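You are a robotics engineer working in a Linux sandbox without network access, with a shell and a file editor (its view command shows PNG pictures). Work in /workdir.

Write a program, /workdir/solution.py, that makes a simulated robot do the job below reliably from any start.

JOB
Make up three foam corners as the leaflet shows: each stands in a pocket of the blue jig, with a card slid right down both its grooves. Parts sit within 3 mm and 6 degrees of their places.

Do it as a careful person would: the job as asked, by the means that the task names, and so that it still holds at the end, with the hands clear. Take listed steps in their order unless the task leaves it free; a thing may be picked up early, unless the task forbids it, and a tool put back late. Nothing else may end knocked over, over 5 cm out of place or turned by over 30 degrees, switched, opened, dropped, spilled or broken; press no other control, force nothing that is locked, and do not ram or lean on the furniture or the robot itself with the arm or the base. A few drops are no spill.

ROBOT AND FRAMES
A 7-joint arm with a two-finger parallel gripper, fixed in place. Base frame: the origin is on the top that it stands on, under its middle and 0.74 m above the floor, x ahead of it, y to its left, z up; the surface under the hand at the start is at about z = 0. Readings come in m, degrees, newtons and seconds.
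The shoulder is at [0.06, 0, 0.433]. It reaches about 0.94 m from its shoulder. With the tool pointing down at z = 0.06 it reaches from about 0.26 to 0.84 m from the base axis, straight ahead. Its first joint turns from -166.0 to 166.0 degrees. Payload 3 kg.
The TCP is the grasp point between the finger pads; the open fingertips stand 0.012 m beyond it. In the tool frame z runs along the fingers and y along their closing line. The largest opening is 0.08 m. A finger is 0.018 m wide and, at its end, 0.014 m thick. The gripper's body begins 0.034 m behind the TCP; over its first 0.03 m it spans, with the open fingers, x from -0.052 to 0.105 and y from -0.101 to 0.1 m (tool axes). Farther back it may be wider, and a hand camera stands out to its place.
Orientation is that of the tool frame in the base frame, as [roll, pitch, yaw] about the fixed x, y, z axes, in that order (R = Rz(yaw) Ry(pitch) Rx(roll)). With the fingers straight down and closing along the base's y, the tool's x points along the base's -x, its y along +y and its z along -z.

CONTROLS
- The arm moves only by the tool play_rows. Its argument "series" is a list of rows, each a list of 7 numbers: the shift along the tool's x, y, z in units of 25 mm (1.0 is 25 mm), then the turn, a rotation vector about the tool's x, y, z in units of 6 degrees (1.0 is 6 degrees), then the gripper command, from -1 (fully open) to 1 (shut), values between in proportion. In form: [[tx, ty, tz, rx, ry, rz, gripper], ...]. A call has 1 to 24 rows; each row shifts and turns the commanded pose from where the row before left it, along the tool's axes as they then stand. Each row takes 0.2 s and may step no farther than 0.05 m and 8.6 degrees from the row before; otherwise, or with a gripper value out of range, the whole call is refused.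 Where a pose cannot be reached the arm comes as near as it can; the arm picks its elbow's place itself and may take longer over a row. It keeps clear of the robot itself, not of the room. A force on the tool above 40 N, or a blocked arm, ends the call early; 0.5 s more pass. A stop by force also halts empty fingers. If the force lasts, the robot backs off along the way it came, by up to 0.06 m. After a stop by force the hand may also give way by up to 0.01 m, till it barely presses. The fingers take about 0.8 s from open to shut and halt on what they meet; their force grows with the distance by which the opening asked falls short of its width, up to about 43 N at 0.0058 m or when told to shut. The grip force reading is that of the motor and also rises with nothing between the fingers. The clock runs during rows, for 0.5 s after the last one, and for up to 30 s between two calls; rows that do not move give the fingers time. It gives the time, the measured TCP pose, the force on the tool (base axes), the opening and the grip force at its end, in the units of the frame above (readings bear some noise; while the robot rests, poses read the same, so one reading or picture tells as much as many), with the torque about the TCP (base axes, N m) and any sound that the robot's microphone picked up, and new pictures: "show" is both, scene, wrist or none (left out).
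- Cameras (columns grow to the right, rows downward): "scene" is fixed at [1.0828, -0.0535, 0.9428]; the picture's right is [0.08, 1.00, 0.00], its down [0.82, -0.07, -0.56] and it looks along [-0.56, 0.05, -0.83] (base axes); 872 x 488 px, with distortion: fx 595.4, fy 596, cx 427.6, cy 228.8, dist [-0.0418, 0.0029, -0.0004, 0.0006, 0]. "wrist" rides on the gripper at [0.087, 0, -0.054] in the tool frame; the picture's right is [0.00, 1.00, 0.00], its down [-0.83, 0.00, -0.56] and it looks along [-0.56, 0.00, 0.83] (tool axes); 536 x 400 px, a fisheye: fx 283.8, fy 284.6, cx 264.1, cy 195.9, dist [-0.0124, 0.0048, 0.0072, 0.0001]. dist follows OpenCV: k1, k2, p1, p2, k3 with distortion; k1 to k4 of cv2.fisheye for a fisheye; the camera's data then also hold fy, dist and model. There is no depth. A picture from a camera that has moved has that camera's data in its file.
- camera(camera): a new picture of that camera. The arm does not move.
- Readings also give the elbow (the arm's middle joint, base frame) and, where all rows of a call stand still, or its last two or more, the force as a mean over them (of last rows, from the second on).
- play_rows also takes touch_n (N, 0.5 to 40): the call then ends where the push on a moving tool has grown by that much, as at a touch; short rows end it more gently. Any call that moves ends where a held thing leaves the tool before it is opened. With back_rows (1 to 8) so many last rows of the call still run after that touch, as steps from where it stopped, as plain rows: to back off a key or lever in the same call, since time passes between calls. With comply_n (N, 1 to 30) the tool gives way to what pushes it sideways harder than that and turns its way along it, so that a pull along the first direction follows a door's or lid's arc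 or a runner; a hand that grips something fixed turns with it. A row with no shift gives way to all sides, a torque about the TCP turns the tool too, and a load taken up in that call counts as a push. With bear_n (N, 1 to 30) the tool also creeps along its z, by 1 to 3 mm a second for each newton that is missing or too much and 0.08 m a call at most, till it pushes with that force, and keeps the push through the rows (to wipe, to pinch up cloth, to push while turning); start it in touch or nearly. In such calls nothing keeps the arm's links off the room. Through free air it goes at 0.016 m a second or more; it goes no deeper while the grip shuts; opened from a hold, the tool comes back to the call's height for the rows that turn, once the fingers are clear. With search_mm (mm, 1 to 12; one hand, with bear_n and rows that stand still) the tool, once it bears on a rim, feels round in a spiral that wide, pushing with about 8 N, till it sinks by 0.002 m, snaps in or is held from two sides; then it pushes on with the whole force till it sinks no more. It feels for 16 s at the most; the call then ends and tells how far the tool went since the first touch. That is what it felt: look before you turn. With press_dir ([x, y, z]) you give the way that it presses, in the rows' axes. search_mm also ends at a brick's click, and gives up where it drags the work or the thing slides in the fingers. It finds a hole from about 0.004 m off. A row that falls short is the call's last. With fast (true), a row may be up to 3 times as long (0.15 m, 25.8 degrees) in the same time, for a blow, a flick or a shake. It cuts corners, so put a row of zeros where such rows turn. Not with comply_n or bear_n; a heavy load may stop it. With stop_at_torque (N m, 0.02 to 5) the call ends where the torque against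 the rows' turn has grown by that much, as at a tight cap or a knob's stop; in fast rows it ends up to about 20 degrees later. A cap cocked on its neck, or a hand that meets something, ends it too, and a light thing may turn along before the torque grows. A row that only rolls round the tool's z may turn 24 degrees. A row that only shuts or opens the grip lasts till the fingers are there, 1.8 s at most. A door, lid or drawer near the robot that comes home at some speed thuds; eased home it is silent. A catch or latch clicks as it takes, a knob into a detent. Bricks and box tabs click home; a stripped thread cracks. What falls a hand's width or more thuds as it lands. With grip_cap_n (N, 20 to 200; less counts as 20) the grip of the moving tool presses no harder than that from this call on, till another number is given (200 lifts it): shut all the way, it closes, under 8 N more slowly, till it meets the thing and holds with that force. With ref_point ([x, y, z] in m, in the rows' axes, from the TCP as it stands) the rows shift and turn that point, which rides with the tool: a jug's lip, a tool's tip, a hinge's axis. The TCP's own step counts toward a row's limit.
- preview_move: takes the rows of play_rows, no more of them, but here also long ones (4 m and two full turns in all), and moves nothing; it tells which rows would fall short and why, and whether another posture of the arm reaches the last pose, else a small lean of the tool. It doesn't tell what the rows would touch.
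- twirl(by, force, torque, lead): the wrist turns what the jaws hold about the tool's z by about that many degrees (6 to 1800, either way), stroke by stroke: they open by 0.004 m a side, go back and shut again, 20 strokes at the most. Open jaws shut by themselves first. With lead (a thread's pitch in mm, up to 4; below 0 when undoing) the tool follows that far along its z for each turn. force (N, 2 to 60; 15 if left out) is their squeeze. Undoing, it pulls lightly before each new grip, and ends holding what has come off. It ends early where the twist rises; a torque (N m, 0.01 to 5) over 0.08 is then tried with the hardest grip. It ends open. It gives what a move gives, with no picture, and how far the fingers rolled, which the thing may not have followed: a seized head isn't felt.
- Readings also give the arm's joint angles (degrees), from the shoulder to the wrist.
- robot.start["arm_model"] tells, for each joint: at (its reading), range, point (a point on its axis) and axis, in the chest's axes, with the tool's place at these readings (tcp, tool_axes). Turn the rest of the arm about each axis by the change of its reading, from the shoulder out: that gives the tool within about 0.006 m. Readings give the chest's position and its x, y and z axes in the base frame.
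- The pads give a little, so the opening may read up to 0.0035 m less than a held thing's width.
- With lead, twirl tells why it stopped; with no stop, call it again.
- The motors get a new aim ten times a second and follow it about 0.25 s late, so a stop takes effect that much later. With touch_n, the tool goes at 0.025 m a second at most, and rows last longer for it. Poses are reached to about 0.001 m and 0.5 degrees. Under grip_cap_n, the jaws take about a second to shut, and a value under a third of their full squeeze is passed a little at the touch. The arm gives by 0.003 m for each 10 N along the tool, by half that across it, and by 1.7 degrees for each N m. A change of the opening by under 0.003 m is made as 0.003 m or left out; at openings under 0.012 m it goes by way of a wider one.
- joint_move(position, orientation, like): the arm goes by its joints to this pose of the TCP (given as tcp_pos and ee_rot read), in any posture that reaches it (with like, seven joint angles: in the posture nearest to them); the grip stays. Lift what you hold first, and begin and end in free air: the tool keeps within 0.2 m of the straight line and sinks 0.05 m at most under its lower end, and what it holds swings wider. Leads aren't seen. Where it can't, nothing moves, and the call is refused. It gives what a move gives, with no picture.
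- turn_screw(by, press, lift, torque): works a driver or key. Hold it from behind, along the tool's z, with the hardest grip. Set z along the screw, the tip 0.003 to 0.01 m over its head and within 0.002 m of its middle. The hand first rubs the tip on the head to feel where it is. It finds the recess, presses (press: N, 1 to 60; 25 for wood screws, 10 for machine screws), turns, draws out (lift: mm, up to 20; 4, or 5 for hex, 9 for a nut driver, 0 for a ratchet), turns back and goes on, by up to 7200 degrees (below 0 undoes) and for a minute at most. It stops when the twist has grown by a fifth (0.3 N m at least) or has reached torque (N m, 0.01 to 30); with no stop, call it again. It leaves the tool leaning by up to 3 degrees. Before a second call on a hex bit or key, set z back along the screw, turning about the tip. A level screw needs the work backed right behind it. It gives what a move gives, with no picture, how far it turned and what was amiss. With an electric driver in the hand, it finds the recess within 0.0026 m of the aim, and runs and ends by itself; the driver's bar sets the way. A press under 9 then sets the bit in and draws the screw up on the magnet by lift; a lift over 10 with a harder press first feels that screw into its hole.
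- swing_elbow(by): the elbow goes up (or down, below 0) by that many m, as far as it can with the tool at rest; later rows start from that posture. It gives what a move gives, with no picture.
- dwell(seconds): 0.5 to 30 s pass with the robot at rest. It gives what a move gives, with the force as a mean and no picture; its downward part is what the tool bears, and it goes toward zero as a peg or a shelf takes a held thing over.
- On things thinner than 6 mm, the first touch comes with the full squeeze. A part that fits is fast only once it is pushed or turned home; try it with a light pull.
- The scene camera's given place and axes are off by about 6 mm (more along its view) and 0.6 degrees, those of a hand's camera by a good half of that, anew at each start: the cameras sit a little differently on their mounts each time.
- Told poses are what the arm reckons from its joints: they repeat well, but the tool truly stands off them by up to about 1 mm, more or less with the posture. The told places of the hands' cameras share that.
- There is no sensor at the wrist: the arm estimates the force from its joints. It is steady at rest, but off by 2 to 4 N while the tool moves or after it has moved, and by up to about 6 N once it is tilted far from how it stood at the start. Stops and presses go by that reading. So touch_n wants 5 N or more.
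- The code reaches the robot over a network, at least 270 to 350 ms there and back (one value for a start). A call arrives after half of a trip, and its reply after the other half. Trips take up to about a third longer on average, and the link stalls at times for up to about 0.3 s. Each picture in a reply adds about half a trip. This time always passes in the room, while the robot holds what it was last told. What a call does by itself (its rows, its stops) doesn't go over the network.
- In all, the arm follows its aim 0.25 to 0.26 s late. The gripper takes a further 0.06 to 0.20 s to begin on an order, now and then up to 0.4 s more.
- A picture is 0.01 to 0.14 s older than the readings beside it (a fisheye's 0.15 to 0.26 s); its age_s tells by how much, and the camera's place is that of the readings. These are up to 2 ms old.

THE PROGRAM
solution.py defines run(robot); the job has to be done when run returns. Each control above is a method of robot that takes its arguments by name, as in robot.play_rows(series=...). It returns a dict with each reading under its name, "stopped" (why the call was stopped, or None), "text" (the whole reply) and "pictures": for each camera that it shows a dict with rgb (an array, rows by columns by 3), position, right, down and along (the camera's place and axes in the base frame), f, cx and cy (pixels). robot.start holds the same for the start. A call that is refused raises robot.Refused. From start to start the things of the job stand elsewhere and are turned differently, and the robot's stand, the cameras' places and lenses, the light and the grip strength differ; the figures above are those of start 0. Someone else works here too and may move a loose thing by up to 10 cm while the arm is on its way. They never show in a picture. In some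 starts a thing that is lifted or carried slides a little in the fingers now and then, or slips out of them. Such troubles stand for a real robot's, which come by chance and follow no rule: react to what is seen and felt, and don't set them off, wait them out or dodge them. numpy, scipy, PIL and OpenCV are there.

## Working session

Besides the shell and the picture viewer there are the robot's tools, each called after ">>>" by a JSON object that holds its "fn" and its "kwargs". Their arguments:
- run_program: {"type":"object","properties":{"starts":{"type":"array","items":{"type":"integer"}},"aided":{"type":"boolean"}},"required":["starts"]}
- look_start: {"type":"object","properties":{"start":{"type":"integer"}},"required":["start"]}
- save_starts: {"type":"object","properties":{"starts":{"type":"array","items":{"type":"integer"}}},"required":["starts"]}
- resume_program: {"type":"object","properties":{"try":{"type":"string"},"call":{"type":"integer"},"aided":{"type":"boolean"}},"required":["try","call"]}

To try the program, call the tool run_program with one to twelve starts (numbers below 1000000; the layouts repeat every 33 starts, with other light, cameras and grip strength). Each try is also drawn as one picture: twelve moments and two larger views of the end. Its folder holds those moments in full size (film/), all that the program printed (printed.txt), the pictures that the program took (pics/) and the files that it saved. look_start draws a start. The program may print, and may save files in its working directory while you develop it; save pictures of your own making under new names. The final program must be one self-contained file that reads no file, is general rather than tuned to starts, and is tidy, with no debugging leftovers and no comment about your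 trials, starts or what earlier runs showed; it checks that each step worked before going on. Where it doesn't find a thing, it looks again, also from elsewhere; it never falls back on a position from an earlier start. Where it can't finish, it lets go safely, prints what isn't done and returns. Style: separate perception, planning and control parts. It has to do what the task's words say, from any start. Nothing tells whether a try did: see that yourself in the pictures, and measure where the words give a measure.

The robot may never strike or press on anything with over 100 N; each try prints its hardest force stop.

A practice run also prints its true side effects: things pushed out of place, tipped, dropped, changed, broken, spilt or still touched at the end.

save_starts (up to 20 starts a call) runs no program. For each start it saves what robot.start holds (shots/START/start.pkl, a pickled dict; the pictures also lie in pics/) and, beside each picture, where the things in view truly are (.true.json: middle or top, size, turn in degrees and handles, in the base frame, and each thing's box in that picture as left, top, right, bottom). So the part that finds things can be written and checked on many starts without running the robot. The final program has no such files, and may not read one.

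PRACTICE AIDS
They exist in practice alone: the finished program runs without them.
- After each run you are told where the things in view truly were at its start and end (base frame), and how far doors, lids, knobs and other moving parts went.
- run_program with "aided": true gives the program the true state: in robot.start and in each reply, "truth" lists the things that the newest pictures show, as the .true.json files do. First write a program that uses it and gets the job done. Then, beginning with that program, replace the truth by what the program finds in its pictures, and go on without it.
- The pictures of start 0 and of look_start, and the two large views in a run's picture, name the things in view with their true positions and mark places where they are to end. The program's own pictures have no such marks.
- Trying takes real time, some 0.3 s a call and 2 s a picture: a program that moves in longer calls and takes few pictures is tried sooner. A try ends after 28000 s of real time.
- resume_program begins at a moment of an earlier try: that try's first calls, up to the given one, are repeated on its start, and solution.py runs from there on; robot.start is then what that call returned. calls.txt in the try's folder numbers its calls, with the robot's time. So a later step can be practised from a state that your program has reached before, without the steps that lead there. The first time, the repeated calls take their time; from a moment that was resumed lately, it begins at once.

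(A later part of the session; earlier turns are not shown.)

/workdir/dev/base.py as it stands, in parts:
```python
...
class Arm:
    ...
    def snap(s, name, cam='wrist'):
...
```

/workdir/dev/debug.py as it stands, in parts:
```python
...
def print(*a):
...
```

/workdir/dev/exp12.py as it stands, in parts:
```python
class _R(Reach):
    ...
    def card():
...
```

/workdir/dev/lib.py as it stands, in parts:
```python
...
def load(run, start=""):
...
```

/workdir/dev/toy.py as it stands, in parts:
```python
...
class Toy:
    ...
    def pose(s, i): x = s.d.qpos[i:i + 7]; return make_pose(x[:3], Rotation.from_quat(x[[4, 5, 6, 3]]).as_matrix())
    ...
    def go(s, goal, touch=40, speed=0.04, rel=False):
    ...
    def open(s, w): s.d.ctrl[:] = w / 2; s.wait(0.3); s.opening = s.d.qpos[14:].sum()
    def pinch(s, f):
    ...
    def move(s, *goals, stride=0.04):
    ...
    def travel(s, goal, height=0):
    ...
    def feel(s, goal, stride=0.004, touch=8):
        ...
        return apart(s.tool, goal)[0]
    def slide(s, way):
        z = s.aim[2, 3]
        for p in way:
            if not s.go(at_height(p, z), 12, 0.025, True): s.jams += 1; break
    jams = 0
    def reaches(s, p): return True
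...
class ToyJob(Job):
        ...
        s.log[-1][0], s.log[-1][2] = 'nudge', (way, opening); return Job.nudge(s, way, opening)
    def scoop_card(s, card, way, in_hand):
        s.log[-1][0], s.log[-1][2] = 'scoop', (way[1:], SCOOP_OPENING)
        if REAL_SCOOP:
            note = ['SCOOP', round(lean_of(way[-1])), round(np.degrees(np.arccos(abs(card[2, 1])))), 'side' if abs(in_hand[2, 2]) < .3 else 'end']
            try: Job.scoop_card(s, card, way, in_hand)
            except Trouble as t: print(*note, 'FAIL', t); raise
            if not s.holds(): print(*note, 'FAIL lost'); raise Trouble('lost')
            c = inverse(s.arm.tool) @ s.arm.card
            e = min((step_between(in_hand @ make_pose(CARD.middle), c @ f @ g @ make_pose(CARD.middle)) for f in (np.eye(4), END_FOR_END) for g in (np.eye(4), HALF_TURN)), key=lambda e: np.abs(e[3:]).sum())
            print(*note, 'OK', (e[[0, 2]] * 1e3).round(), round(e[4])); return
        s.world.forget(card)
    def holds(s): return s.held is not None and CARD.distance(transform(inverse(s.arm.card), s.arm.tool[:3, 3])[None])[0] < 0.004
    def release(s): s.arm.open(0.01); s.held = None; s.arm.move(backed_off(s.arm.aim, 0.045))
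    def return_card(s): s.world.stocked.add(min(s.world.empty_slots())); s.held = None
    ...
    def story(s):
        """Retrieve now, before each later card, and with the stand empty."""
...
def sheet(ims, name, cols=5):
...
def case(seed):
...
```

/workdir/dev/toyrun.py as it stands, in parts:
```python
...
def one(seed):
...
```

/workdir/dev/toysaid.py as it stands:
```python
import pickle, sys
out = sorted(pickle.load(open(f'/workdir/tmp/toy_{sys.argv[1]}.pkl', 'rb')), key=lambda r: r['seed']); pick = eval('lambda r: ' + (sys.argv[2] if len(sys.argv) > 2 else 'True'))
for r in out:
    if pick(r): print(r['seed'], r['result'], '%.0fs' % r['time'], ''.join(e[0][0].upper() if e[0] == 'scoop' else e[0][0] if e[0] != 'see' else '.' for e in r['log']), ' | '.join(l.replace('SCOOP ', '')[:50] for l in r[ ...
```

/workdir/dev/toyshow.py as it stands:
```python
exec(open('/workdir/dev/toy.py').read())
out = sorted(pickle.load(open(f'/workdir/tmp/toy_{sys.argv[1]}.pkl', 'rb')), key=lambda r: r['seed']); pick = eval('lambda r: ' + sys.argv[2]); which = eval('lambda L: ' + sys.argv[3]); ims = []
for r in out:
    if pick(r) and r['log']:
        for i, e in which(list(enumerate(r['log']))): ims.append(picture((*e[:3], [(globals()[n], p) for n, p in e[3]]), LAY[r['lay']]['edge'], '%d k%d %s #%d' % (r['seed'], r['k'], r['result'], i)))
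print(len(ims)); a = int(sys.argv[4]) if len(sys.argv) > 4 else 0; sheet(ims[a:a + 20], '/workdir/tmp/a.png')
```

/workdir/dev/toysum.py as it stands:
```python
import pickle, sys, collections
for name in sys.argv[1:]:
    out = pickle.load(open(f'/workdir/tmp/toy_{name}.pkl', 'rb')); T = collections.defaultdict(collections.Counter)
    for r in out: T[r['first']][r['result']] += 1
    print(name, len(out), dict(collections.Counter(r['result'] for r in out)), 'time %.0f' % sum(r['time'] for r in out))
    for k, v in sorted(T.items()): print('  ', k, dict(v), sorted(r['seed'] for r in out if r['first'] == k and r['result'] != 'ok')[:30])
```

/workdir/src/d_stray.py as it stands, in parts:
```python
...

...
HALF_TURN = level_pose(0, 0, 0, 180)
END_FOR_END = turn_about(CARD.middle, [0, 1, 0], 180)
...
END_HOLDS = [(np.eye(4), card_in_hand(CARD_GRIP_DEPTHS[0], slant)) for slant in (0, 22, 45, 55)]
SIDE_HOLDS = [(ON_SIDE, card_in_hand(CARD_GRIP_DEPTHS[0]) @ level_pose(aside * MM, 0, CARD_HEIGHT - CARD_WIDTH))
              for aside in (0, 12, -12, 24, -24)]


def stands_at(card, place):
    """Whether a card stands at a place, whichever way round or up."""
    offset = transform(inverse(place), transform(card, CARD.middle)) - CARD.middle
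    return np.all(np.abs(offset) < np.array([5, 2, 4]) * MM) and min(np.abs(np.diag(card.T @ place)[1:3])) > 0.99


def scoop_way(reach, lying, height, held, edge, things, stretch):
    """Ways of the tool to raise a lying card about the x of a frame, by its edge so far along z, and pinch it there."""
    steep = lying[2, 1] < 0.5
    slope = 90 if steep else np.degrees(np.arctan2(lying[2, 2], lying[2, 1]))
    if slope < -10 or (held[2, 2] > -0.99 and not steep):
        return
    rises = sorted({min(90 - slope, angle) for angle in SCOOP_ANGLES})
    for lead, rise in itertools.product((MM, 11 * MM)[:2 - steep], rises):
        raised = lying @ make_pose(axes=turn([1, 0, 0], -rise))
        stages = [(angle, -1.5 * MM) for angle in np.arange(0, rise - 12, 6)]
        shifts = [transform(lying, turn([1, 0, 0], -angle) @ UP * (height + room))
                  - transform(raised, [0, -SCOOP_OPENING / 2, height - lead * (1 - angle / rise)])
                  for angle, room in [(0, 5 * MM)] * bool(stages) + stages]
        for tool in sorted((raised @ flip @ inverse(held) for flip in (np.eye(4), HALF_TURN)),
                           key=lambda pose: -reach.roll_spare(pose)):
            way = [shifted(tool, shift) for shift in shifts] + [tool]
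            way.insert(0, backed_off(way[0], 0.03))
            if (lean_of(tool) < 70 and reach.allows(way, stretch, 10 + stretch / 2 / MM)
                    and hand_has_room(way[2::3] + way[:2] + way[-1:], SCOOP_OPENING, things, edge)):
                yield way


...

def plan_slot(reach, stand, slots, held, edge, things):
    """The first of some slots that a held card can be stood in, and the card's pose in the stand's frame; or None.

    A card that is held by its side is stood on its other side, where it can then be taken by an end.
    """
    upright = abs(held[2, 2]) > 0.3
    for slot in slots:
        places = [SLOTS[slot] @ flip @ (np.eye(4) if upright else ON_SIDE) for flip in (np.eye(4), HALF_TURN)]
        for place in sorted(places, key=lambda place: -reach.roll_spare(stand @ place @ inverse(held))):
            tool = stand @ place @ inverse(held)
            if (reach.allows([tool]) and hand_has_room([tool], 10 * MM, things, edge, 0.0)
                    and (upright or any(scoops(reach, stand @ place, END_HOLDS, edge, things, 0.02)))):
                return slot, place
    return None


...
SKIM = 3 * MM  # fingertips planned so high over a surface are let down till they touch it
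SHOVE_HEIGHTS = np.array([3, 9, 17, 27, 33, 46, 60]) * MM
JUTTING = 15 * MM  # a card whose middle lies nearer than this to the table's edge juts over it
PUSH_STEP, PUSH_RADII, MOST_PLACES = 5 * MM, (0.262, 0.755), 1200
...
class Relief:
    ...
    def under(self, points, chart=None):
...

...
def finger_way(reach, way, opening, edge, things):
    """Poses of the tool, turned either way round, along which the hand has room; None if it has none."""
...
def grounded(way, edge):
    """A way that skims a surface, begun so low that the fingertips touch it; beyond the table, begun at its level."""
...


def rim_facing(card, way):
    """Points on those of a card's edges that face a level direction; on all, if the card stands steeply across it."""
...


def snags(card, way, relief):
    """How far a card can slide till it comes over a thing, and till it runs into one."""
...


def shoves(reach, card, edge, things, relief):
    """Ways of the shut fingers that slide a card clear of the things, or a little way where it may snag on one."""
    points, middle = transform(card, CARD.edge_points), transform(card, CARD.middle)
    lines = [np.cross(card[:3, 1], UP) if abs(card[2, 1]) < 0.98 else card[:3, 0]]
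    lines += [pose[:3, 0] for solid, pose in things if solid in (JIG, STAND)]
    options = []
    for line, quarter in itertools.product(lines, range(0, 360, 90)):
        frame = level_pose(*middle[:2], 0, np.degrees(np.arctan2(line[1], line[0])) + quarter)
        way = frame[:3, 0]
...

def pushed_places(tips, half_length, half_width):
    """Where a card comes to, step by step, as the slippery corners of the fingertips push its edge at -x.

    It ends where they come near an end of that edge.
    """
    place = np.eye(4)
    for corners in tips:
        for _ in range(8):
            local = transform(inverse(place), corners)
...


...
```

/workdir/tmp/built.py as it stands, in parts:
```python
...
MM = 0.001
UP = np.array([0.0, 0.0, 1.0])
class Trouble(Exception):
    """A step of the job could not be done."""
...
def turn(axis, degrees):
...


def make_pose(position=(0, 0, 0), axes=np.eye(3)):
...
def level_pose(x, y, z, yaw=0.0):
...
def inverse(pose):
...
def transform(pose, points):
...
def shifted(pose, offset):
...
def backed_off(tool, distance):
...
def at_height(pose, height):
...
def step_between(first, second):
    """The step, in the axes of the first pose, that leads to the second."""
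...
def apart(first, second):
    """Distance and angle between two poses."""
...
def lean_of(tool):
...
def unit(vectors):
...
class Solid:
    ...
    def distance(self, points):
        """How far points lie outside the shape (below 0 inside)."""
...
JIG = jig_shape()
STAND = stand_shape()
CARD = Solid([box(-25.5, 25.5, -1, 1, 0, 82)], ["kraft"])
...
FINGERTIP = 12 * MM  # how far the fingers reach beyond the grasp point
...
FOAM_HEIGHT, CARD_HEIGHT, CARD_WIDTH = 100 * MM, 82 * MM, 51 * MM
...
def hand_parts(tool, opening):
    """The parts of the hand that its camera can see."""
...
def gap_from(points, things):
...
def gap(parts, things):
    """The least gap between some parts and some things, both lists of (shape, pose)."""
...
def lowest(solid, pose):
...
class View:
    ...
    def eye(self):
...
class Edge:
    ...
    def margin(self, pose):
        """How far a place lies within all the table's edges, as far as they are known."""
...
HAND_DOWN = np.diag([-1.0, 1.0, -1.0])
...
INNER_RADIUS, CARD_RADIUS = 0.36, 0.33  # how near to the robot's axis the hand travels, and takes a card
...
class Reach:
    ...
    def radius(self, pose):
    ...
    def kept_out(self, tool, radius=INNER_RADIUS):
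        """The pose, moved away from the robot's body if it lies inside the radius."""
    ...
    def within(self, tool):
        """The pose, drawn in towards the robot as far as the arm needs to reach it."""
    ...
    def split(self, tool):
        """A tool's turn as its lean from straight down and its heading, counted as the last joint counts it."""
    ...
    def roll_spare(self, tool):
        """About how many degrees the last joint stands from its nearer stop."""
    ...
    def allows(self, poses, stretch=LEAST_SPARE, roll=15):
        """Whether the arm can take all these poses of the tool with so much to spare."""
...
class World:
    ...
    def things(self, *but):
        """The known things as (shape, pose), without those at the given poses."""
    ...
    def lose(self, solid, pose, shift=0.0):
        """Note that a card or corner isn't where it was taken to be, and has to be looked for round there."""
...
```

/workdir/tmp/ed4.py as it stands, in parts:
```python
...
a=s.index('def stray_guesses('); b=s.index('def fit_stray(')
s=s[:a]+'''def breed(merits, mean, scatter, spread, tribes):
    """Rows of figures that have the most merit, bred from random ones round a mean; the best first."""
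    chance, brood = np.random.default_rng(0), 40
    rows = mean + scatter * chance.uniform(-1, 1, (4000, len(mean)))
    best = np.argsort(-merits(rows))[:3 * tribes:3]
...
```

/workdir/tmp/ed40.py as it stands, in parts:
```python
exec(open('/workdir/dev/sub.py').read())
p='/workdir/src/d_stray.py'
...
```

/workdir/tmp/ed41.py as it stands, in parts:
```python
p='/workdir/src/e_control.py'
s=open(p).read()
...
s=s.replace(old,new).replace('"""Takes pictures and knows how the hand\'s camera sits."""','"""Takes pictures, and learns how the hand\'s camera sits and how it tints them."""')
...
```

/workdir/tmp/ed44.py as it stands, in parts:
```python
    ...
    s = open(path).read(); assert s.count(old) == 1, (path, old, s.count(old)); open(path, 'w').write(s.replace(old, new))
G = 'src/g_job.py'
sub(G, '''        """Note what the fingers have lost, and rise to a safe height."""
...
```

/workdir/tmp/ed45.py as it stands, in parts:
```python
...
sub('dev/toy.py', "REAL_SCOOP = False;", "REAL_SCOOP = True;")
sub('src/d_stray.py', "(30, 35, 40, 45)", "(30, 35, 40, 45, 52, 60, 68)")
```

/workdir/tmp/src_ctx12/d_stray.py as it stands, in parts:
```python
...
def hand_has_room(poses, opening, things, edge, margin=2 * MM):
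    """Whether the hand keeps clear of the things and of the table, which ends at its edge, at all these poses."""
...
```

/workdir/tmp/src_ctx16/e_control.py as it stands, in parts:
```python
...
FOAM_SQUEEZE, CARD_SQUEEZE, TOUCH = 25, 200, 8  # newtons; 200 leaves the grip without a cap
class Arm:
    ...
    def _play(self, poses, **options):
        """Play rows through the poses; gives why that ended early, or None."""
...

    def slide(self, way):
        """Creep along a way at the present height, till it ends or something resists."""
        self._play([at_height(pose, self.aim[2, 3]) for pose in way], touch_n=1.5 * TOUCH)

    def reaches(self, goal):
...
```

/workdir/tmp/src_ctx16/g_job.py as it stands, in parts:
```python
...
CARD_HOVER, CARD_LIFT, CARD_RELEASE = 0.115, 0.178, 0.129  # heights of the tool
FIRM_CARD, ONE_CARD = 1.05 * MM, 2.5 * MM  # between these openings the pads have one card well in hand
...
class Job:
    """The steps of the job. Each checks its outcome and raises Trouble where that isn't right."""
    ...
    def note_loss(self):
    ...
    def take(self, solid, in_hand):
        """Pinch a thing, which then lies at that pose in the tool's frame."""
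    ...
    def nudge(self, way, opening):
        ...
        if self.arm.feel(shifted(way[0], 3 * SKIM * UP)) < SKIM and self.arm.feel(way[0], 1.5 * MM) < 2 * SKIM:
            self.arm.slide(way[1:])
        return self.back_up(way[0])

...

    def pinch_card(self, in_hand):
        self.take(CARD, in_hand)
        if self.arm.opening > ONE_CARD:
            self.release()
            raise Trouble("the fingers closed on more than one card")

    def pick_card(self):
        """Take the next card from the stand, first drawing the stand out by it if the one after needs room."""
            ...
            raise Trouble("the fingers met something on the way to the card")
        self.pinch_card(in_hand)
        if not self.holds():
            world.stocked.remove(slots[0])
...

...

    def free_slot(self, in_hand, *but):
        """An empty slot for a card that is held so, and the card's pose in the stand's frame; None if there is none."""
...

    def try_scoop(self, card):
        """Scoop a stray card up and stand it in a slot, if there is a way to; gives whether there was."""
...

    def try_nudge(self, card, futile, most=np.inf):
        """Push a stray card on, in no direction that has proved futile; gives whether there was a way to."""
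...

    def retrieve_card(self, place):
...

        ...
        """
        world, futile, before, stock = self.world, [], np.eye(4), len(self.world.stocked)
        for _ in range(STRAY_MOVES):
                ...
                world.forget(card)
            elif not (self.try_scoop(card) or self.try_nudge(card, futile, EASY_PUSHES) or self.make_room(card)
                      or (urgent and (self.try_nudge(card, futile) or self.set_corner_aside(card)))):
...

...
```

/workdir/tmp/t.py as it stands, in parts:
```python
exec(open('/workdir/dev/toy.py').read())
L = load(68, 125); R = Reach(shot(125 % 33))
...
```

View /workdir/tmp/a.png

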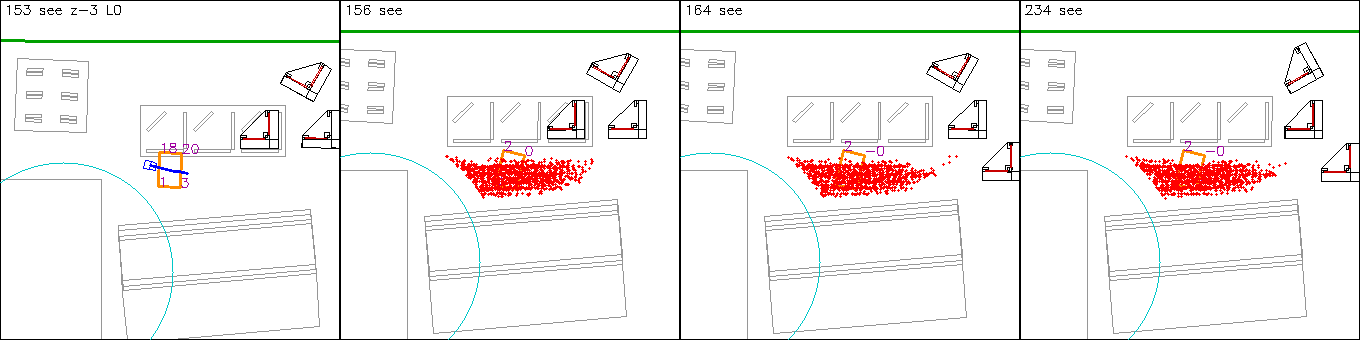

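```bash
cd /workdir; cat > dev/toyside.py <<'E'
exec(open('/workdir/dev/toy.py').read())
import io, contextlib
class Enough(Exception): pass
def side(j, axis, origin, label):
    im = np.full((200, 220, 3), 255, np.uint8); a = unit(np.cross(UP, axis)); K = 1.5
    def px(p): return np.int32(np.c_[(p - origin) @ a * 1e3 * K + 110, 180 - p[:, 2] * 1e3 * K])
    cv2.line(im, (0, 180), (220, 180), (0, 0, 0))
    for so, p in [(JIG, j.world.jig)]:
        g = np.array([[s, h] for s in np.arange(-75, 75, 0.7) for h in np.arange(0, 31, 0.7)]) * MM
        for off, col in ((22, (230, 230, 200)), (-22, (200, 230, 230)), (0, (150, 150, 150))):
            P = origin * [1, 1, 0] + g[:, :1] * a + g[:, 1:] * UP + off * MM * axis
            for u in px(P[so.distance(transform(inverse(p), P)) < 0]): im[min(u[1], 199), np.clip(u[0], 0, 219)] = col
    for so, p in hand_parts(j.arm.tool, j.arm.d.qpos[14:].sum())[1:] + [(CARD, j.arm.card)]:
        for o, *lv in so.prisms: cv2.polylines(im, [cv2.convexHull(px(transform(p, [[*xy, z] for xy in o for z in lv])))], True, (0, 120, 255) if so is CARD else (255, 0, 0))
    cv2.putText(im, label, (2, 12), 0, .4, (0, 0, 0)); return im
ims = []
for seed, nth in eval(sys.argv[1]):
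    j = case(seed); count = [0]; real = ToyJob.scoop_card
    def sc(s, card, way, held):
        count[0] += 1
        if count[0] < nth: return real(s, card, way, held)
        ax = unit(way[-1][:3, 0] * [1, 1, 0]); o = way[-1][:3, 3]; snap = lambda l: ims.append(side(s, ax, o, '%d %s' % (seed, l)))
        s.arm.open(SCOOP_OPENING); s.arm.travel(way[0]); s.arm.feel(way[1]); snap('in')
        rest = way[2:]
        for part in np.array_split(np.arange(len(rest)), 4): s.arm.move(*[rest[i] for i in part], stride=0.006); snap('up')
        s.arm.pinch(0); snap('pinch %.1f' % (s.arm.opening * 1e3)); s.arm.move(backed_off(s.arm.aim, 0.025)); snap('out'); raise Enough
    j.scoop_card = types.MethodType(sc, j)
    with contextlib.suppress(Enough), contextlib.redirect_stdout(io.StringIO()): j.story()
sheet(ims, '/workdir/tmp/a.png', 7)
E
timeout 550 python3 dev/toyside.py "[(112,1),(337,1),(168,1),(62,1),(193,1),(360,1)]"
```

```text
(no output)
```

View /workdir/tmp/a.png

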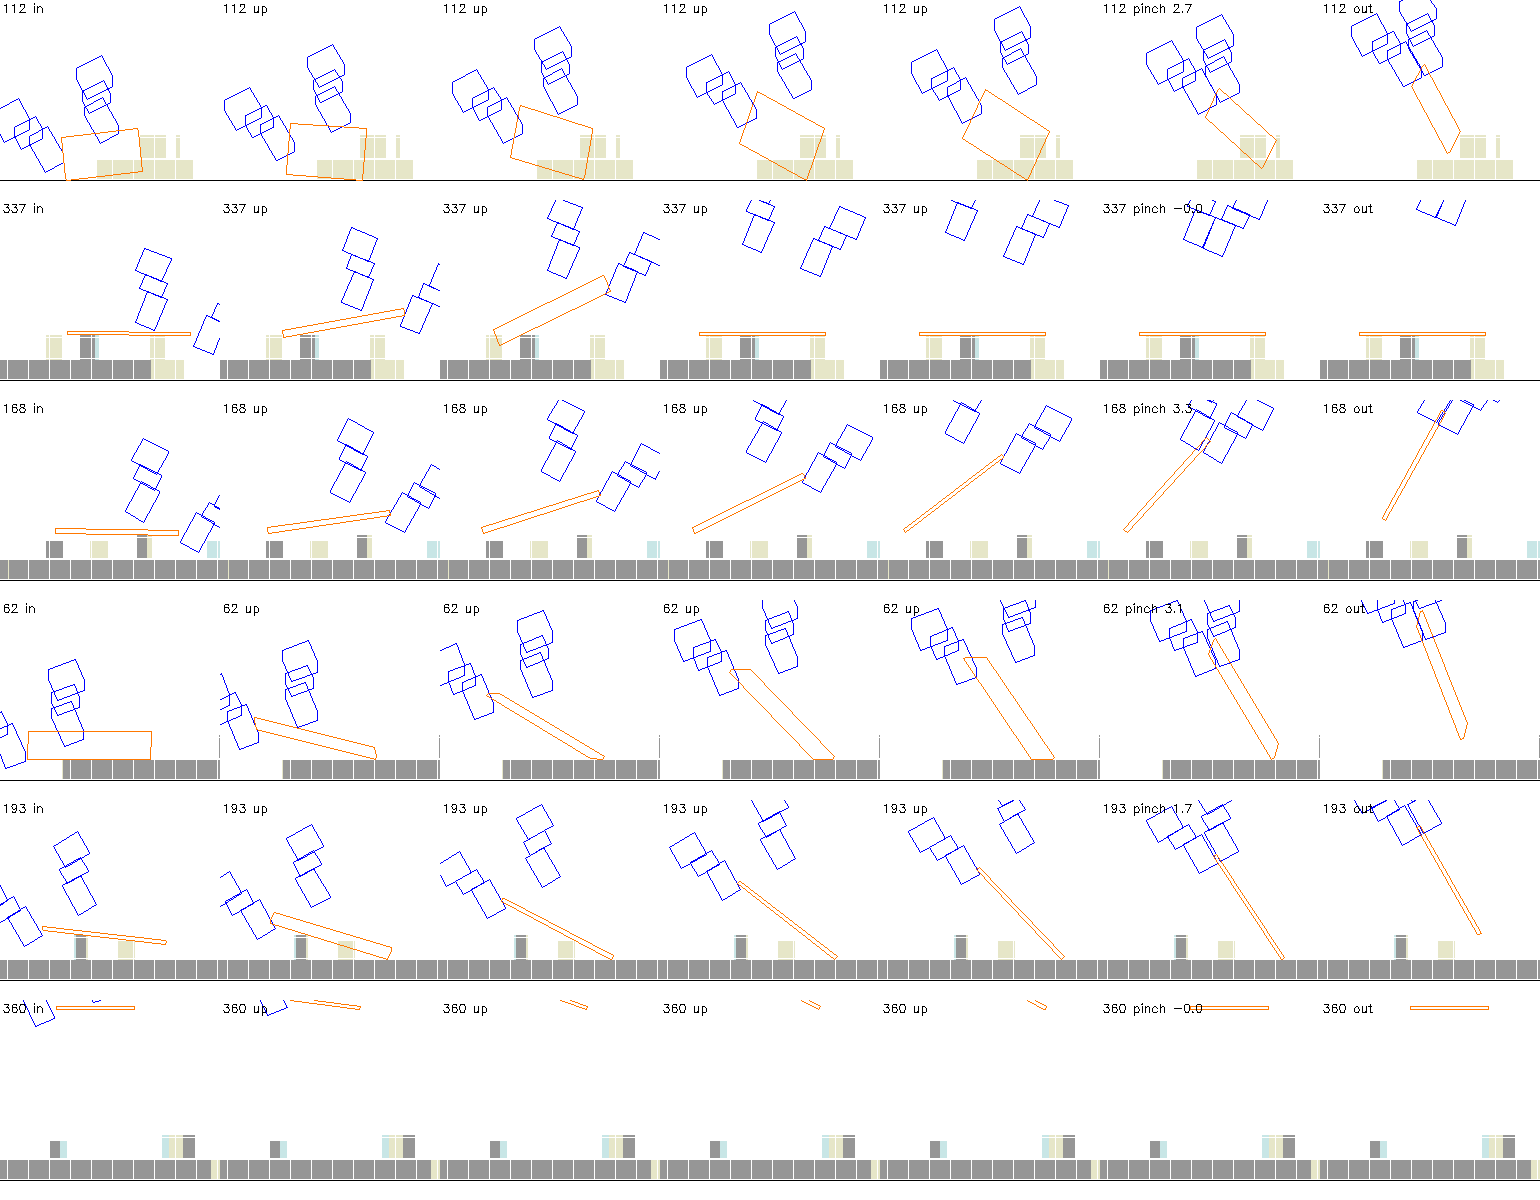

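```bash
cd /workdir; cat > tmp/ed46.py <<'E'
def sub(path, old, new):
    s = open(path).read(); assert s.count(old) == 1, (path, old, s.count(old)); open(path, 'w').write(s.replace(old, new))
def between(path, start, end, new):
    s = open(path).read(); a = s.index(start); b = s.index(end, a); open(path, 'w').write(s[:a] + new + s[b:])
P = 'src/d_stray.py'
sub(P, "SCOOP_OPENING, SCOOP_ANGLES = 28 * MM, (30, 35, 40, 45, 52, 60, 68)\n", "")
sub(P, """              for aside in (0, 12, -12, 24, -24)]
""", """              for aside in (0, 12, -12, 24, -24)]
ALL_HOLDS = END_HOLDS + [(np.eye(4), END_HOLDS[0][1] @ level_pose(aside * MM, 0, 0)) for aside in (13, -13)] + SIDE_HOLDS

# Kinds of scoop: the opening, how much nearer to its tip than in the pinch the pad meets the card, and the card's rise.
FLAT_SCOOPS = [(28 * MM, lead * MM, rise) for lead in (1, 11) for rise in (30, 35, 40, 45)]
STEEP_SCOOPS = [(40 * MM, lead * MM, rise) for rise in (45, 52, 60, 68) for lead in (6, 13)]
""")
between(P, "def scoop_way(", "def plan_slot(", '''def room_under(card, things):
    """How far a card can sink till it meets a thing or the table."""
    points, height = transform(card, CARD.edge_points), max(lowest(CARD, card), 0)
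    return next((depth for depth in np.arange(0, height, 2 * MM) if gap_from(points - (depth + MM) * UP, things) < 0),
                height)


def scoop_way(lying, stance, held, things, kind):
    """The tool's poses that raise a lying card about the x of a frame under its far edge, which sinks where it can."""
    opening, lead, rise = kind
    height, raised = 2 * transform(stance, CARD.middle)[2], lying @ make_pose(axes=turn([1, 0, 0], -rise))
    sink = room_under(raised @ stance, things) * UP * (rise > 0)
    stages = [(angle, -1.5 * MM) for angle in np.arange(0, rise - np.degrees(0.6 * opening / CARD_HEIGHT), 6)]
    shifts = [transform(lying, turn([1, 0, 0], -angle) @ UP * (height + room)) - sink * angle / rise
              - transform(raised, [0, -opening / 2, height - lead * (1 - angle / rise)])
              for angle, room in [(0, 5 * MM)] * bool(stages) + stages]
    way = [shifted(raised @ inverse(held), shift) for shift in [*shifts, -sink]]
    return [backed_off(way[0], 0.03), *way]


def scoops(reach, card, holds, edge, things, stretch=0.01, kinds=FLAT_SCOOPS):
    """Ways to take a stray card by a free edge, which one pad raises till it lies along the fingers.

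    A hold is the card's pose in a frame under its lower edge, and that frame in the tool's.
    Each result is the tool's poses from the approach to the pinch, the opening, and the card in the tool's frame.
    """
    for stance, held in holds:
        for frame in sorted((pose @ inverse(stance) for pose in (card, card @ END_FOR_END)), key=lambda f: -f[2, 2]):
            lying = frame if frame[2, 1] > 0 else frame @ HALF_TURN
            stands = lying[2, 1] < 0.5
            slope = 90 if stands else np.degrees(np.arctan2(lying[2, 2], lying[2, 1]))
            if slope < -10 or (held[2, 2] > -0.99 and not stands):
                continue
            for kind in dict.fromkeys((opening, lead * (not stands), min(90 - slope, rise))
                                      for opening, lead, rise in kinds):
                ways = [scoop_way(lying, stance, held @ flip, things, kind) for flip in (np.eye(4), HALF_TURN)]
                for way in sorted(ways, key=lambda way: -reach.roll_spare(way[-1])):
                    if (lean_of(way[0]) < 70 and reach.allows(way, stretch, 10 + stretch / 2 / MM)
                            and hand_has_room(way[1::3] + way[2:3] + way[::len(way) - 1], kind[0], things, edge)
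                            and gap(hand_parts(way[1], kind[0]), [(CARD, card)]) > MM):
                        yield way, kind[0], held @ stance


''')
between(P, "def shoves(", "def pushed_places(", '''def shove_ways(reach, card, edge, things, relief):
    """Frames at a card's middle along whose x it can be slid, each with a cost and how far to slide it.

    That is till it is clear of the things, or a little way where it may snag on one.
    """
    points, middle = transform(card, CARD.edge_points) * [1, 1, 0] + MM * UP, transform(card, CARD.middle)
    lines = [np.cross(card[:3, 1], UP) if abs(card[2, 1]) < 0.98 else card[:3, 0]]
    lines += [pose[:3, 0] for solid, pose in things if solid is JIG or solid is STAND and apart(pose, card)[0] < 0.2]
    for line, swing in itertools.product(lines, range(0, 360, 45)):
        frame = level_pose(*middle[:2], 0, np.degrees(np.arctan2(line[1], line[0])) + swing)
        way = frame[:3, 0]
        needed = next((length for length in np.arange(0.03, 0.25, 0.01)
                       if gap_from(points + length * way, things) > 8 * MM), 0.25)
        snag, block = snags(card, way, relief)
        length = min(needed, snag + 0.03, block - 4 * MM)
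        goal = shifted(frame, length * way)
        if (length > LEAST_SHOVE and edge.margin(goal) > 0.03
                and reach.radius(goal) > min(reach.radius(frame), INNER_RADIUS) - MM):
            yield frame, needed + 0.1 * (snag < needed) + 0.25 * (block < needed) + 0.03 * (swing % 90 > 0), length


def shoves(reach, card, edge, things, relief):
    """Ways of the shut fingers that slide a card that is propped on a thing or lies on one, the most promising first."""
    options, steps = [], np.arange(0, 0.27, PUSH_STEP)
    for frame, cost, length in shove_ways(reach, card, edge, things, relief):
        along, across, up = transform(inverse(frame), rim_facing(card, -frame[:3, 0])).T
        for yaw, aside in itertools.product((90, 0, 45, 135), np.arange(-32, 33, 4) * MM):
            hand = make_pose(FINGERTIP * UP, turn(UP, yaw) @ HAND_DOWN)
            tips = transform(hand, SHUT_TIPS)
            for height in SHOVE_HEIGHTS:
                met = (np.abs(across - aside) < 8 * MM) & (up < height + 0.025)
                if not met.any() or up[met].max() < height - SKIM - MM:
                    continue
                start = frame @ level_pose(along[met].min() - tips[:, 0].max() - RUN_UP, aside, height)
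                tops = relief.under(transform(start, tips) + steps[:, None, None] * frame[:3, 0], relief.wide_tops)
                free = steps[tops.max(axis=1) > height - MM].min(initial=np.inf) - RUN_UP - PUSH_STEP
                skims = height < 0.02 and abs(height - SKIM - tops[0].max()) < MM
                overlap = up[met].max() - height + (SKIM if skims else -5 * MM)
                if overlap > -MM and free > LEAST_SHOVE:
                    flaws = 3 * abs(aside) + height + 0.15 * (overlap < MM / 2) + 0.02 * (yaw % 90 > 0)
                    flaws += 0.1 * (free < length) + 6 * max(0.03 - min(free, length), 0)
                    way = [shifted(start @ hand, step * frame[:3, 0])
                           for step in steps[steps < min(free, length) + RUN_UP + PUSH_STEP]]
                    options.append((cost + flaws, way[:-1:2] + way[-1:], skims))
    for _, way, skims in sorted(options, key=lambda option: option[0]):
        if (hand_has_room([way[0], shifted(way[0], 0.02 * UP)], 0, [(CARD, card)], edge)
                and (way := finger_way(reach, way, 0, edge, things))):
            yield grounded(way, edge) if skims else way, 0.0


''')
sub(P, "JUTTING = ", """RUN_UP, LEAST_SHOVE = 7 * MM, 10 * MM
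SHUT_TIPS = np.array(list(itertools.product((-8, 0, 8), (-13, -4, 4, 13), [12]))) * MM
JUTTING = """)
P = 'src/g_job.py'
between(P, "    def scoop_card(", "    def free_slot(", '''    def scoop_card(self, card, way, opening, in_hand):
        """Raise a stray card's free edge with one pad, pinch it by its faces and lift it; gives whether that worked."""
        self.arm.open(opening)
        self.arm.travel(way[0])
        self.world.lose(CARD, card)
        if self.arm.feel(way[1]) < 3 * MM and self.arm.creep(way[2:]):
            self.take(CARD, in_hand)
        self.arm.move(backed_off(self.arm.aim, 0.025), stride=10 * MM)
        self.arm.move(self.reach.within(self.reach.kept_out(at_height(self.arm.aim, CARD_LIFT))), stride=25 * MM)
        self.note_loss()
        return self.holds()

''')
between(P, "    def try_scoop(", "    def try_nudge(", '''    def try_scoop(self, card, futile):
        """Scoop a stray card up, in no way that has proved futile, and stand it in a slot; gives whether it tried."""
        world = self.world
        for kinds in (FLAT_SCOOPS, STEEP_SCOOPS):
            for way, opening, in_hand in scoops(self.reach, card, ALL_HOLDS, world.edge, world.things(card), kinds=kinds):
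                if (sum(apart(way[1], other[1])[0] < 0.01 for other in futile) < 2 and self.free_slot(in_hand, card)
                        and self.arm.reaches(way[1])):
                    futile.append(way)
                    if self.scoop_card(card, way, opening, in_hand):
                        self.return_card()
                    return True
        return False

''')
sub(P, """        world, futile, before, stock = self.world, [], np.eye(4), len(self.world.stocked)""", """        world, futile, missed, before, stock = self.world, [], [], np.eye(4), len(self.world.stocked)""")
sub(P, "self.try_scoop(card) or", "self.try_scoop(card, missed) or")
sub(P, """    def pinch_card(self, in_hand):
        self.take(CARD, in_hand)
        if self.arm.opening > ONE_CARD:
            self.release()
            raise Trouble("the fingers closed on more than one card")

""", "")
sub(P, """        self.pinch_card(in_hand)
""", """        self.take(CARD, in_hand)
        if self.arm.opening > ONE_CARD:
            self.release()
            raise Trouble("the fingers closed on more than one card")
""")
sub('src/e_control.py', '''    def slide(self, way):
        """Creep along a way at the present height, till it ends or something resists."""
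        self._play([at_height(pose, self.aim[2, 3]) for pose in way], touch_n=1.5 * TOUCH)
''', '''    def creep(self, way):
        """Go slowly through poses that lie close together, till something resists; gives whether nothing did."""
        return not self._play(way, touch_n=1.5 * TOUCH)
''')
sub(P, "self.arm.slide(way[1:])", "self.arm.creep([at_height(pose, self.arm.aim[2, 3]) for pose in way[1:]])")
T = 'dev/toy.py'
between(T, "    def slide(s, way):", "    jams = 0", '''    def creep(s, way):
        for p in way:
            if not s.go(p, 12, 0.025, True): s.jams += 1; return False
        return True
''')
between(T, "    def scoop_card(s, card", "    def holds(s)", '''    def scoop_card(s, card, way, opening, in_hand):
        s.log[-1][0], s.log[-1][2] = 'scoop', (way[1:], opening); jams = s.arm.jams
        note = ['SCOOP', round(opening * 1e3), round(lean_of(way[-1])), round(np.degrees(np.arccos(abs(card[2, 1])))), 'side' if abs(in_hand[2, 2]) < .3 else 'end']
        if not Job.scoop_card(s, card, way, opening, in_hand): print(*note, 'JAM' if s.arm.jams > jams else 'MISS'); return False
        c = inverse(s.arm.tool) @ s.arm.card
        e = min((step_between(in_hand @ make_pose(CARD.middle), c @ f @ g @ make_pose(CARD.middle)) for f in (np.eye(4), END_FOR_END) for g in (np.eye(4), HALF_TURN)), key=lambda e: np.abs(e[3:]).sum())
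        print(*note, 'OK', *(e[[0, 2]] * 1e3).round().astype(int), round(e[4])); return True
''')
E
python3 tmp/ed46.py; nohup python3 dev/toyrun.py h "$(cat tmp/bad.txt)" > tmp/h.out 2>&1 & sleep 560; cd /workdir; cat tmp/h.out; python3 dev/toysum.py h
```

```text
h 40 {'ok': 30, 'stuck': 8, 'pocket': 2} time 756
   foam {'pocket': 1, 'ok': 1} [96]
   foam+card {'ok': 2} []
   foam+jig {'stuck': 2, 'ok': 13} [40, 112]
   foam+jig+card {'ok': 1} []
   jig {'ok': 13, 'stuck': 6, 'pocket': 1} [42, 184, 197, 259, 333, 392, 474]
```

```bash
cd /workdir; python3 dev/toysaid.py h | cut -c1-200; nohup python3 dev/toyrun.py i "$(cat tmp/hard.txt)" > tmp/i.out 2>&1 &
```

```text
9 ok 2s SS 40 23 3 side MISS | 28 21 39 side OK 1 -1 1
11 ok 41s Sn.anne 40 36 32 end MISS
40 stuck 17s .anSSaannn. 28 21 35 side MISS | 40 14 29 side MISS
42 stuck 77s nnn.aan. 
61 ok 17s nSSnannne 40 33 17 end MISS | 40 23 5 end MISS
62 ok 1s S 40 28 19 end OK 5 -12 8
96 pocket 19s n.sanana.a. 
109 ok 1s S 40 39 27 end OK -2 -5 2
112 stuck 21s .SSsaa. 40 34 20 side MISS | 40 38 25 side MISS
131 ok 4s naS 40 14 16 end OK 0 -5 -1
168 ok 24s Snan.nSS 40 29 3 end MISS | 28 50 1 end MISS | 28 50 0 end OK 0 -4 0
170 ok 4s .aanS 28 38 17 end OK -1 -4 -6
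184 stuck 127s nnnn.naa. 
186 ok 7s anSS 40 18 4 end MISS | 28 38 14 end OK -3 -3 -7
187 ok 24s n.sne 
193 ok 7s aSSSSSSSS 28 37 8 end MISS | 28 40 5 end MISS | 28 37 8 end MISS | 28 42 8 end MISS | 40 43 2 end MISS | 40 43 2 end MISS | 40 30 0 end MISS | 40 15 8 end OK -2 -4 1
197 stuck 26s nana. 
224 ok 18s n.annsnSS 28 60 2 end MISS | 28 60 1 end OK -1 -5 1
232 ok 12s .sannS 40 40 2 end OK 0 -5 1
255 ok 5s .saS 40 31 14 end OK -3 -3 -9
257 ok 6s .anS 40 30 0 end OK -8 -5 -2
259 stuck 39s nn.aa. 
303 ok 24s nnn.nsannaS 40 21 2 end OK 0 -3 0
313 ok 2s n.aS 28 24 36 end OK 0 -6 0
314 ok 1s S 40 17 13 end OK -2 -1 -1
333 pocket 11s nannn.a. 
337 ok 18s ann.sne 
360 ok 2s SS 40 22 1 side MISS | 28 57 2 end OK 1 -2 2
368 ok 6s saS 40 30 13 side OK 1 -1 0
392 stuck 19s aa. 
395 ok 58s nnnnnnnnnnnnnnnnnnnnsaaS 40 36 20 side OK 8 -1 -19
429 ok 19s nn.ssne 
441 ok 11s naa.aanSS 28 21 24 side MISS | 40 18 20 side OK 4 -2 -3
444 ok 3s .aaS 40 11 11 end OK -3 -2 2
460 ok 8s .sannaS 28 2 58 side OK 1 0 -2
472 ok 2s S 40 22 1 end OK -1 -6 1
474 stuck 26s .sanan. 
482 ok 1s S 40 25 10 end OK 1 -11 6
503 ok 36s nnn.saane 
519 ok 13s .sannnaSSS 40 23 5 end MISS | 40 20 5 end MISS | 40 22 4 end OK -1 -10 0
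```

```bash
cd /workdir; sed -i 's/def sc(s, card, way, held):/def sc(s, card, way, opening, held):/; s/return real(s, card, way, held)/return real(s, card, way, opening, held)/; s/s.arm.open(SCOOP_OPENING)/s.arm.open(opening)/' dev/toyside.py; timeout 570 python3 dev/toyside.py "[(193,1),(193,3),(168,2),(224,1),(61,1),(9,1)]"
```

```text
(no output)
```

View /workdir/tmp/a.png

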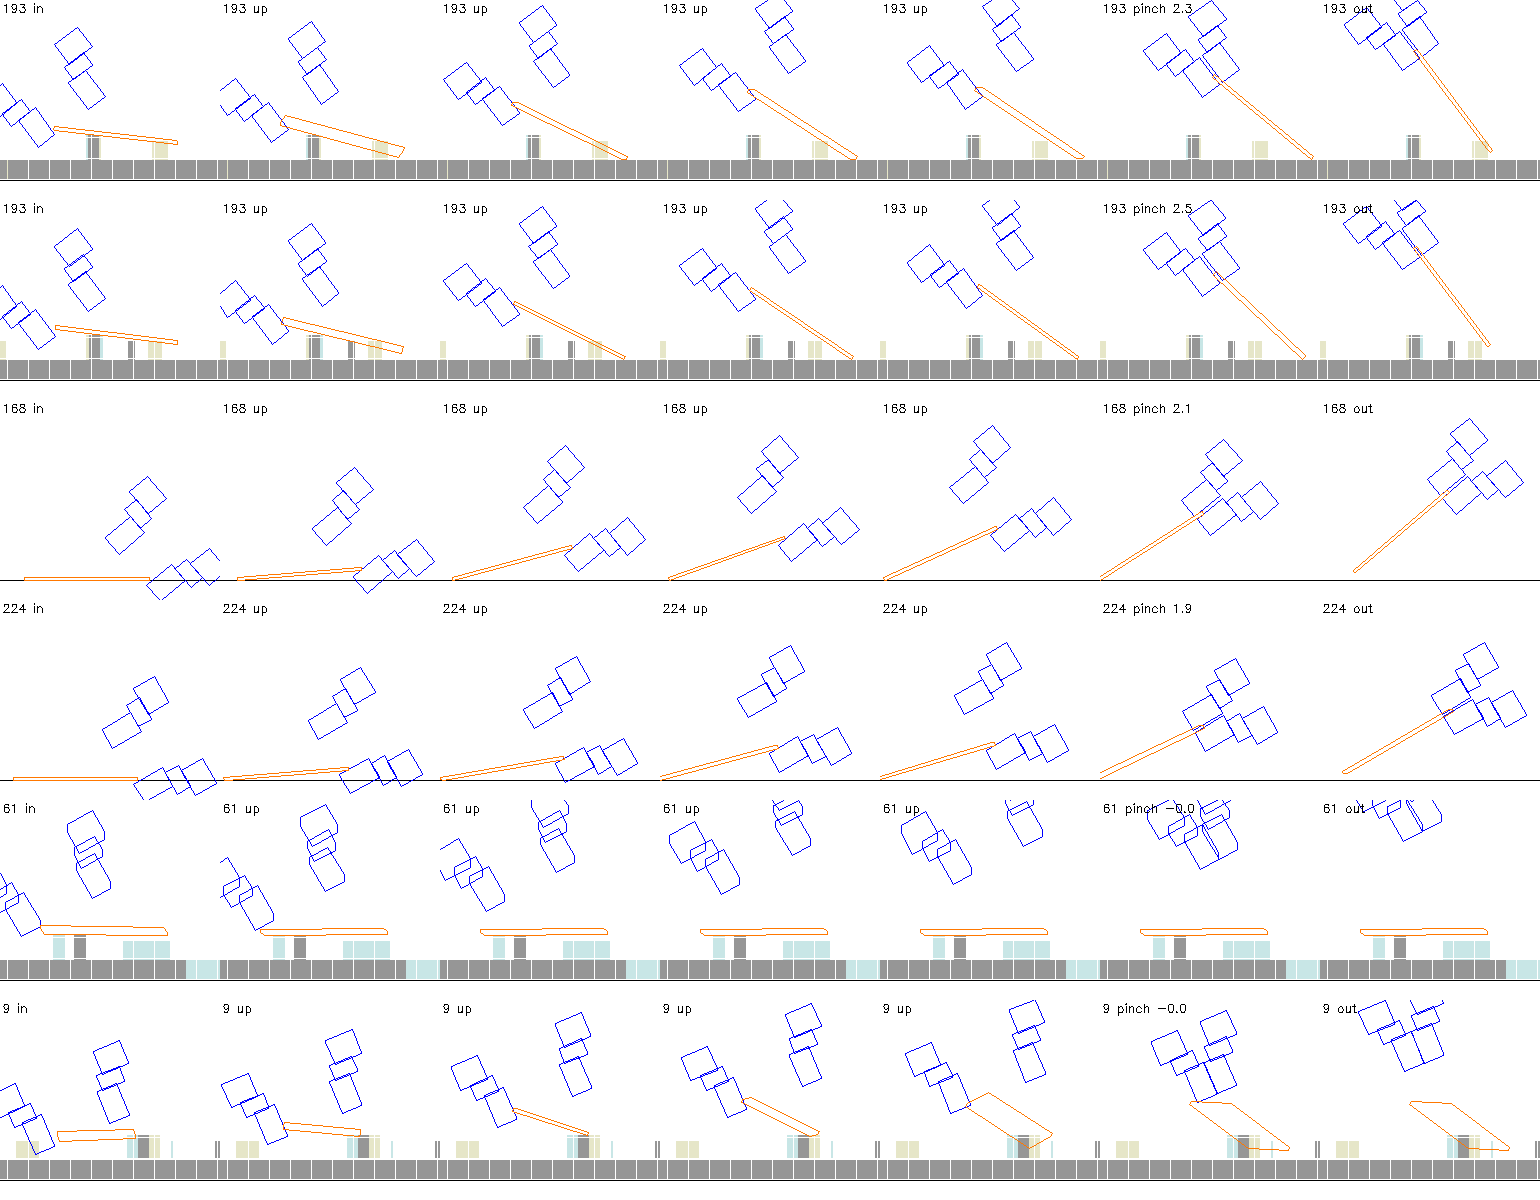

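```bash
cd /workdir; pkill -f toyrun.py; cat > dev/sub.py <<'E'
def sub(path, old, new):
    s = open(path).read(); assert s.count(old) == 1, (path, old, s.count(old)); open(path, 'w').write(s.replace(old, new))
def between(path, start, end, new):
    s = open(path).read(); a = s.index(start); b = s.index(end, a); open(path, 'w').write(s[:a] + new + s[b:])
E
cat > tmp/ed47.py <<'E'
exec(open('/workdir/dev/sub.py').read())
sub('src/d_stray.py', "height - lead * (1 - angle / rise)])", "height - lead])")
sub('src/d_stray.py', "for lead in (6, 13)]", "for lead in (5, 11)]")
sub('dev/toy.py', "CARD.distance(transform(inverse(s.arm.card), s.arm.tool[:3, 3])[None])[0] < 0.004", "CARD.distance(transform(inverse(s.arm.card) @ s.arm.tool, [[0, 0, 0.006], [0, 0, 0]])).min() < 0.002")
E
python3 tmp/ed47.py; nohup python3 dev/toyrun.py i "$(cat tmp/hard.txt)" > tmp/i.out 2>&1 &
sleep 575
```

```text
(no output)
```

```bash
cd /workdir; while pgrep -f toyrun.py >/dev/null; do sleep 10; done; python3 dev/toysum.py i
```

```text
Still running in the background as job /tmp/bash_jobs.1000/47c821c2c55e (pid 21789).
```

```bash
cd /workdir; cat /tmp/bash_jobs.1000/47c821c2c55e/stdout; cat tmp/i.out; cat > dev/toyscoops.py <<'E'
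import pickle, sys, collections, numpy as np
out = pickle.load(open(f'/workdir/tmp/toy_{sys.argv[1]}.pkl', 'rb')); T = collections.defaultdict(collections.Counter); errs = collections.defaultdict(list)
for r in out:
    for l in r['said'].split('\n'):
        if l.startswith('SCOOP'):
            w = l.split(); k = (w[1], w[4], 'standing' if int(w[3]) > 60 else 'lying'); T[k][w[5]] += 1
            if w[5] == 'OK': errs[k].append([int(x) for x in w[6:9]])
for k in sorted(T): e = np.abs(errs[k]); print(k, dict(T[k]), 'errors 50/90/100%', [np.percentile(e[:, i], [50, 90, 100]).round().tolist() for i in range(3)] if len(e) else '')
print('moves', np.percentile([sum(e[0] != 'see' for e in r['log']) for r in out], [25, 50, 75, 90, 100]), 'asides', np.mean([any(e[0] == 'aside' for e in r['log']) for r in out]))
E
python3 dev/toyscoops.py i; python3 dev/toyscoops.py g; python3 dev/toysaid.py i "r['result']!='ok'" | cut -c1-170
```

```text
i 217 {'ok': 195, 'stuck': 15, 'fell': 3, 'pocket': 4} time 2535
   foam {'ok': 50, 'pocket': 1} [96]
   foam+card {'ok': 8} []
   foam+jig {'ok': 49, 'stuck': 5, 'fell': 2, 'pocket': 1} [32, 84, 90, 166, 260, 303, 383, 504]
   foam+jig+card {'ok': 1} []
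   foam+jig+stand {'ok': 3} []
   jig {'ok': 73, 'stuck': 9, 'fell': 1, 'pocket': 2} [42, 130, 184, 197, 213, 236, 259, 271, 333, 359, 392, 474]
   jig+stand {'ok': 9, 'stuck': 1} [361]
   jig+stand+card {'ok': 2} []
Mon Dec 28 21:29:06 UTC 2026
('28', 'end', 'lying') {'OK': 32, 'MISS': 5} errors 50/90/100% [[1.0, 2.0, 4.0], [4.0, 12.0, 15.0], [2.0, 3.0, 8.0]]
('28', 'end', 'standing') {'OK': 46} errors 50/90/100% [[0.0, 1.0, 1.0], [0.0, 1.0, 1.0], [1.0, 2.0, 3.0]]
('28', 'side', 'lying') {'OK': 29, 'MISS': 6} errors 50/90/100% [[5.0, 14.0, 15.0], [1.0, 2.0, 4.0], [1.0, 4.0, 6.0]]
('28', 'side', 'standing') {'OK': 1} errors 50/90/100% [[0.0, 0.0, 0.0], [0.0, 0.0, 0.0], [1.0, 1.0, 1.0]]
('40', 'end', 'lying') {'MISS': 13, 'OK': 39} errors 50/90/100% [[1.0, 6.0, 16.0], [4.0, 9.0, 11.0], [1.0, 10.0, 20.0]]
('40', 'side', 'lying') {'MISS': 11, 'OK': 12} errors 50/90/100% [[6.0, 15.0, 15.0], [2.0, 4.0, 7.0], [2.0, 9.0, 18.0]]
moves [ 2.  3.  5.  7. 35.] asides 0.41935483870967744
moves [ 2.  3.  5.  7. 17.] asides 0.5576036866359447
32 stuck 28s nnnnaa. 
42 stuck 71s nnn.aan. 
84 stuck 26s nnn.aa. 
90 fell 21s n.nsnS 40 39 2 side MISS
96 pocket 18s n.sanana.a. 
130 fell 24s n.snS 40 30 0 side MISS
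166 fell 19s SSSnsnS 40 31 24 side MISS | 40 30 21 side MISS | 40 36 22 side MISS | 40 29 1 side MISS
184 stuck 127s nnnn.naa. 
197 stuck 25s nana. 
213 stuck 23s nn.aa. 
236 stuck 27s nn.aannn. 
259 stuck 38s nn.aa. 
260 stuck 22s sananna. 
271 stuck 31s naa. 
303 pocket 28s nnn.nsannaa.a. 
333 pocket 11s nannn.a. 
359 pocket 11s nna.a. 
361 stuck 88s nnnSnnnnnnnnnnn.nnnnnnnnnnnnnnnnnnnn 40 36 29 end MISS
383 stuck 53s n.ann. 
392 stuck 20s aa. 
474 stuck 25s .sanan. 
504 stuck 22s nnnnaa. 
```

```bash
cd /workdir; ZOOM=0.7 python3 dev/toyshow.py i "r['seed'] in (32,84,213,236,260,271,383,504,359,42)" "[[e for e in L if e[1][0]=='nudge'][0], L[-1]]"
```

```text
20
```

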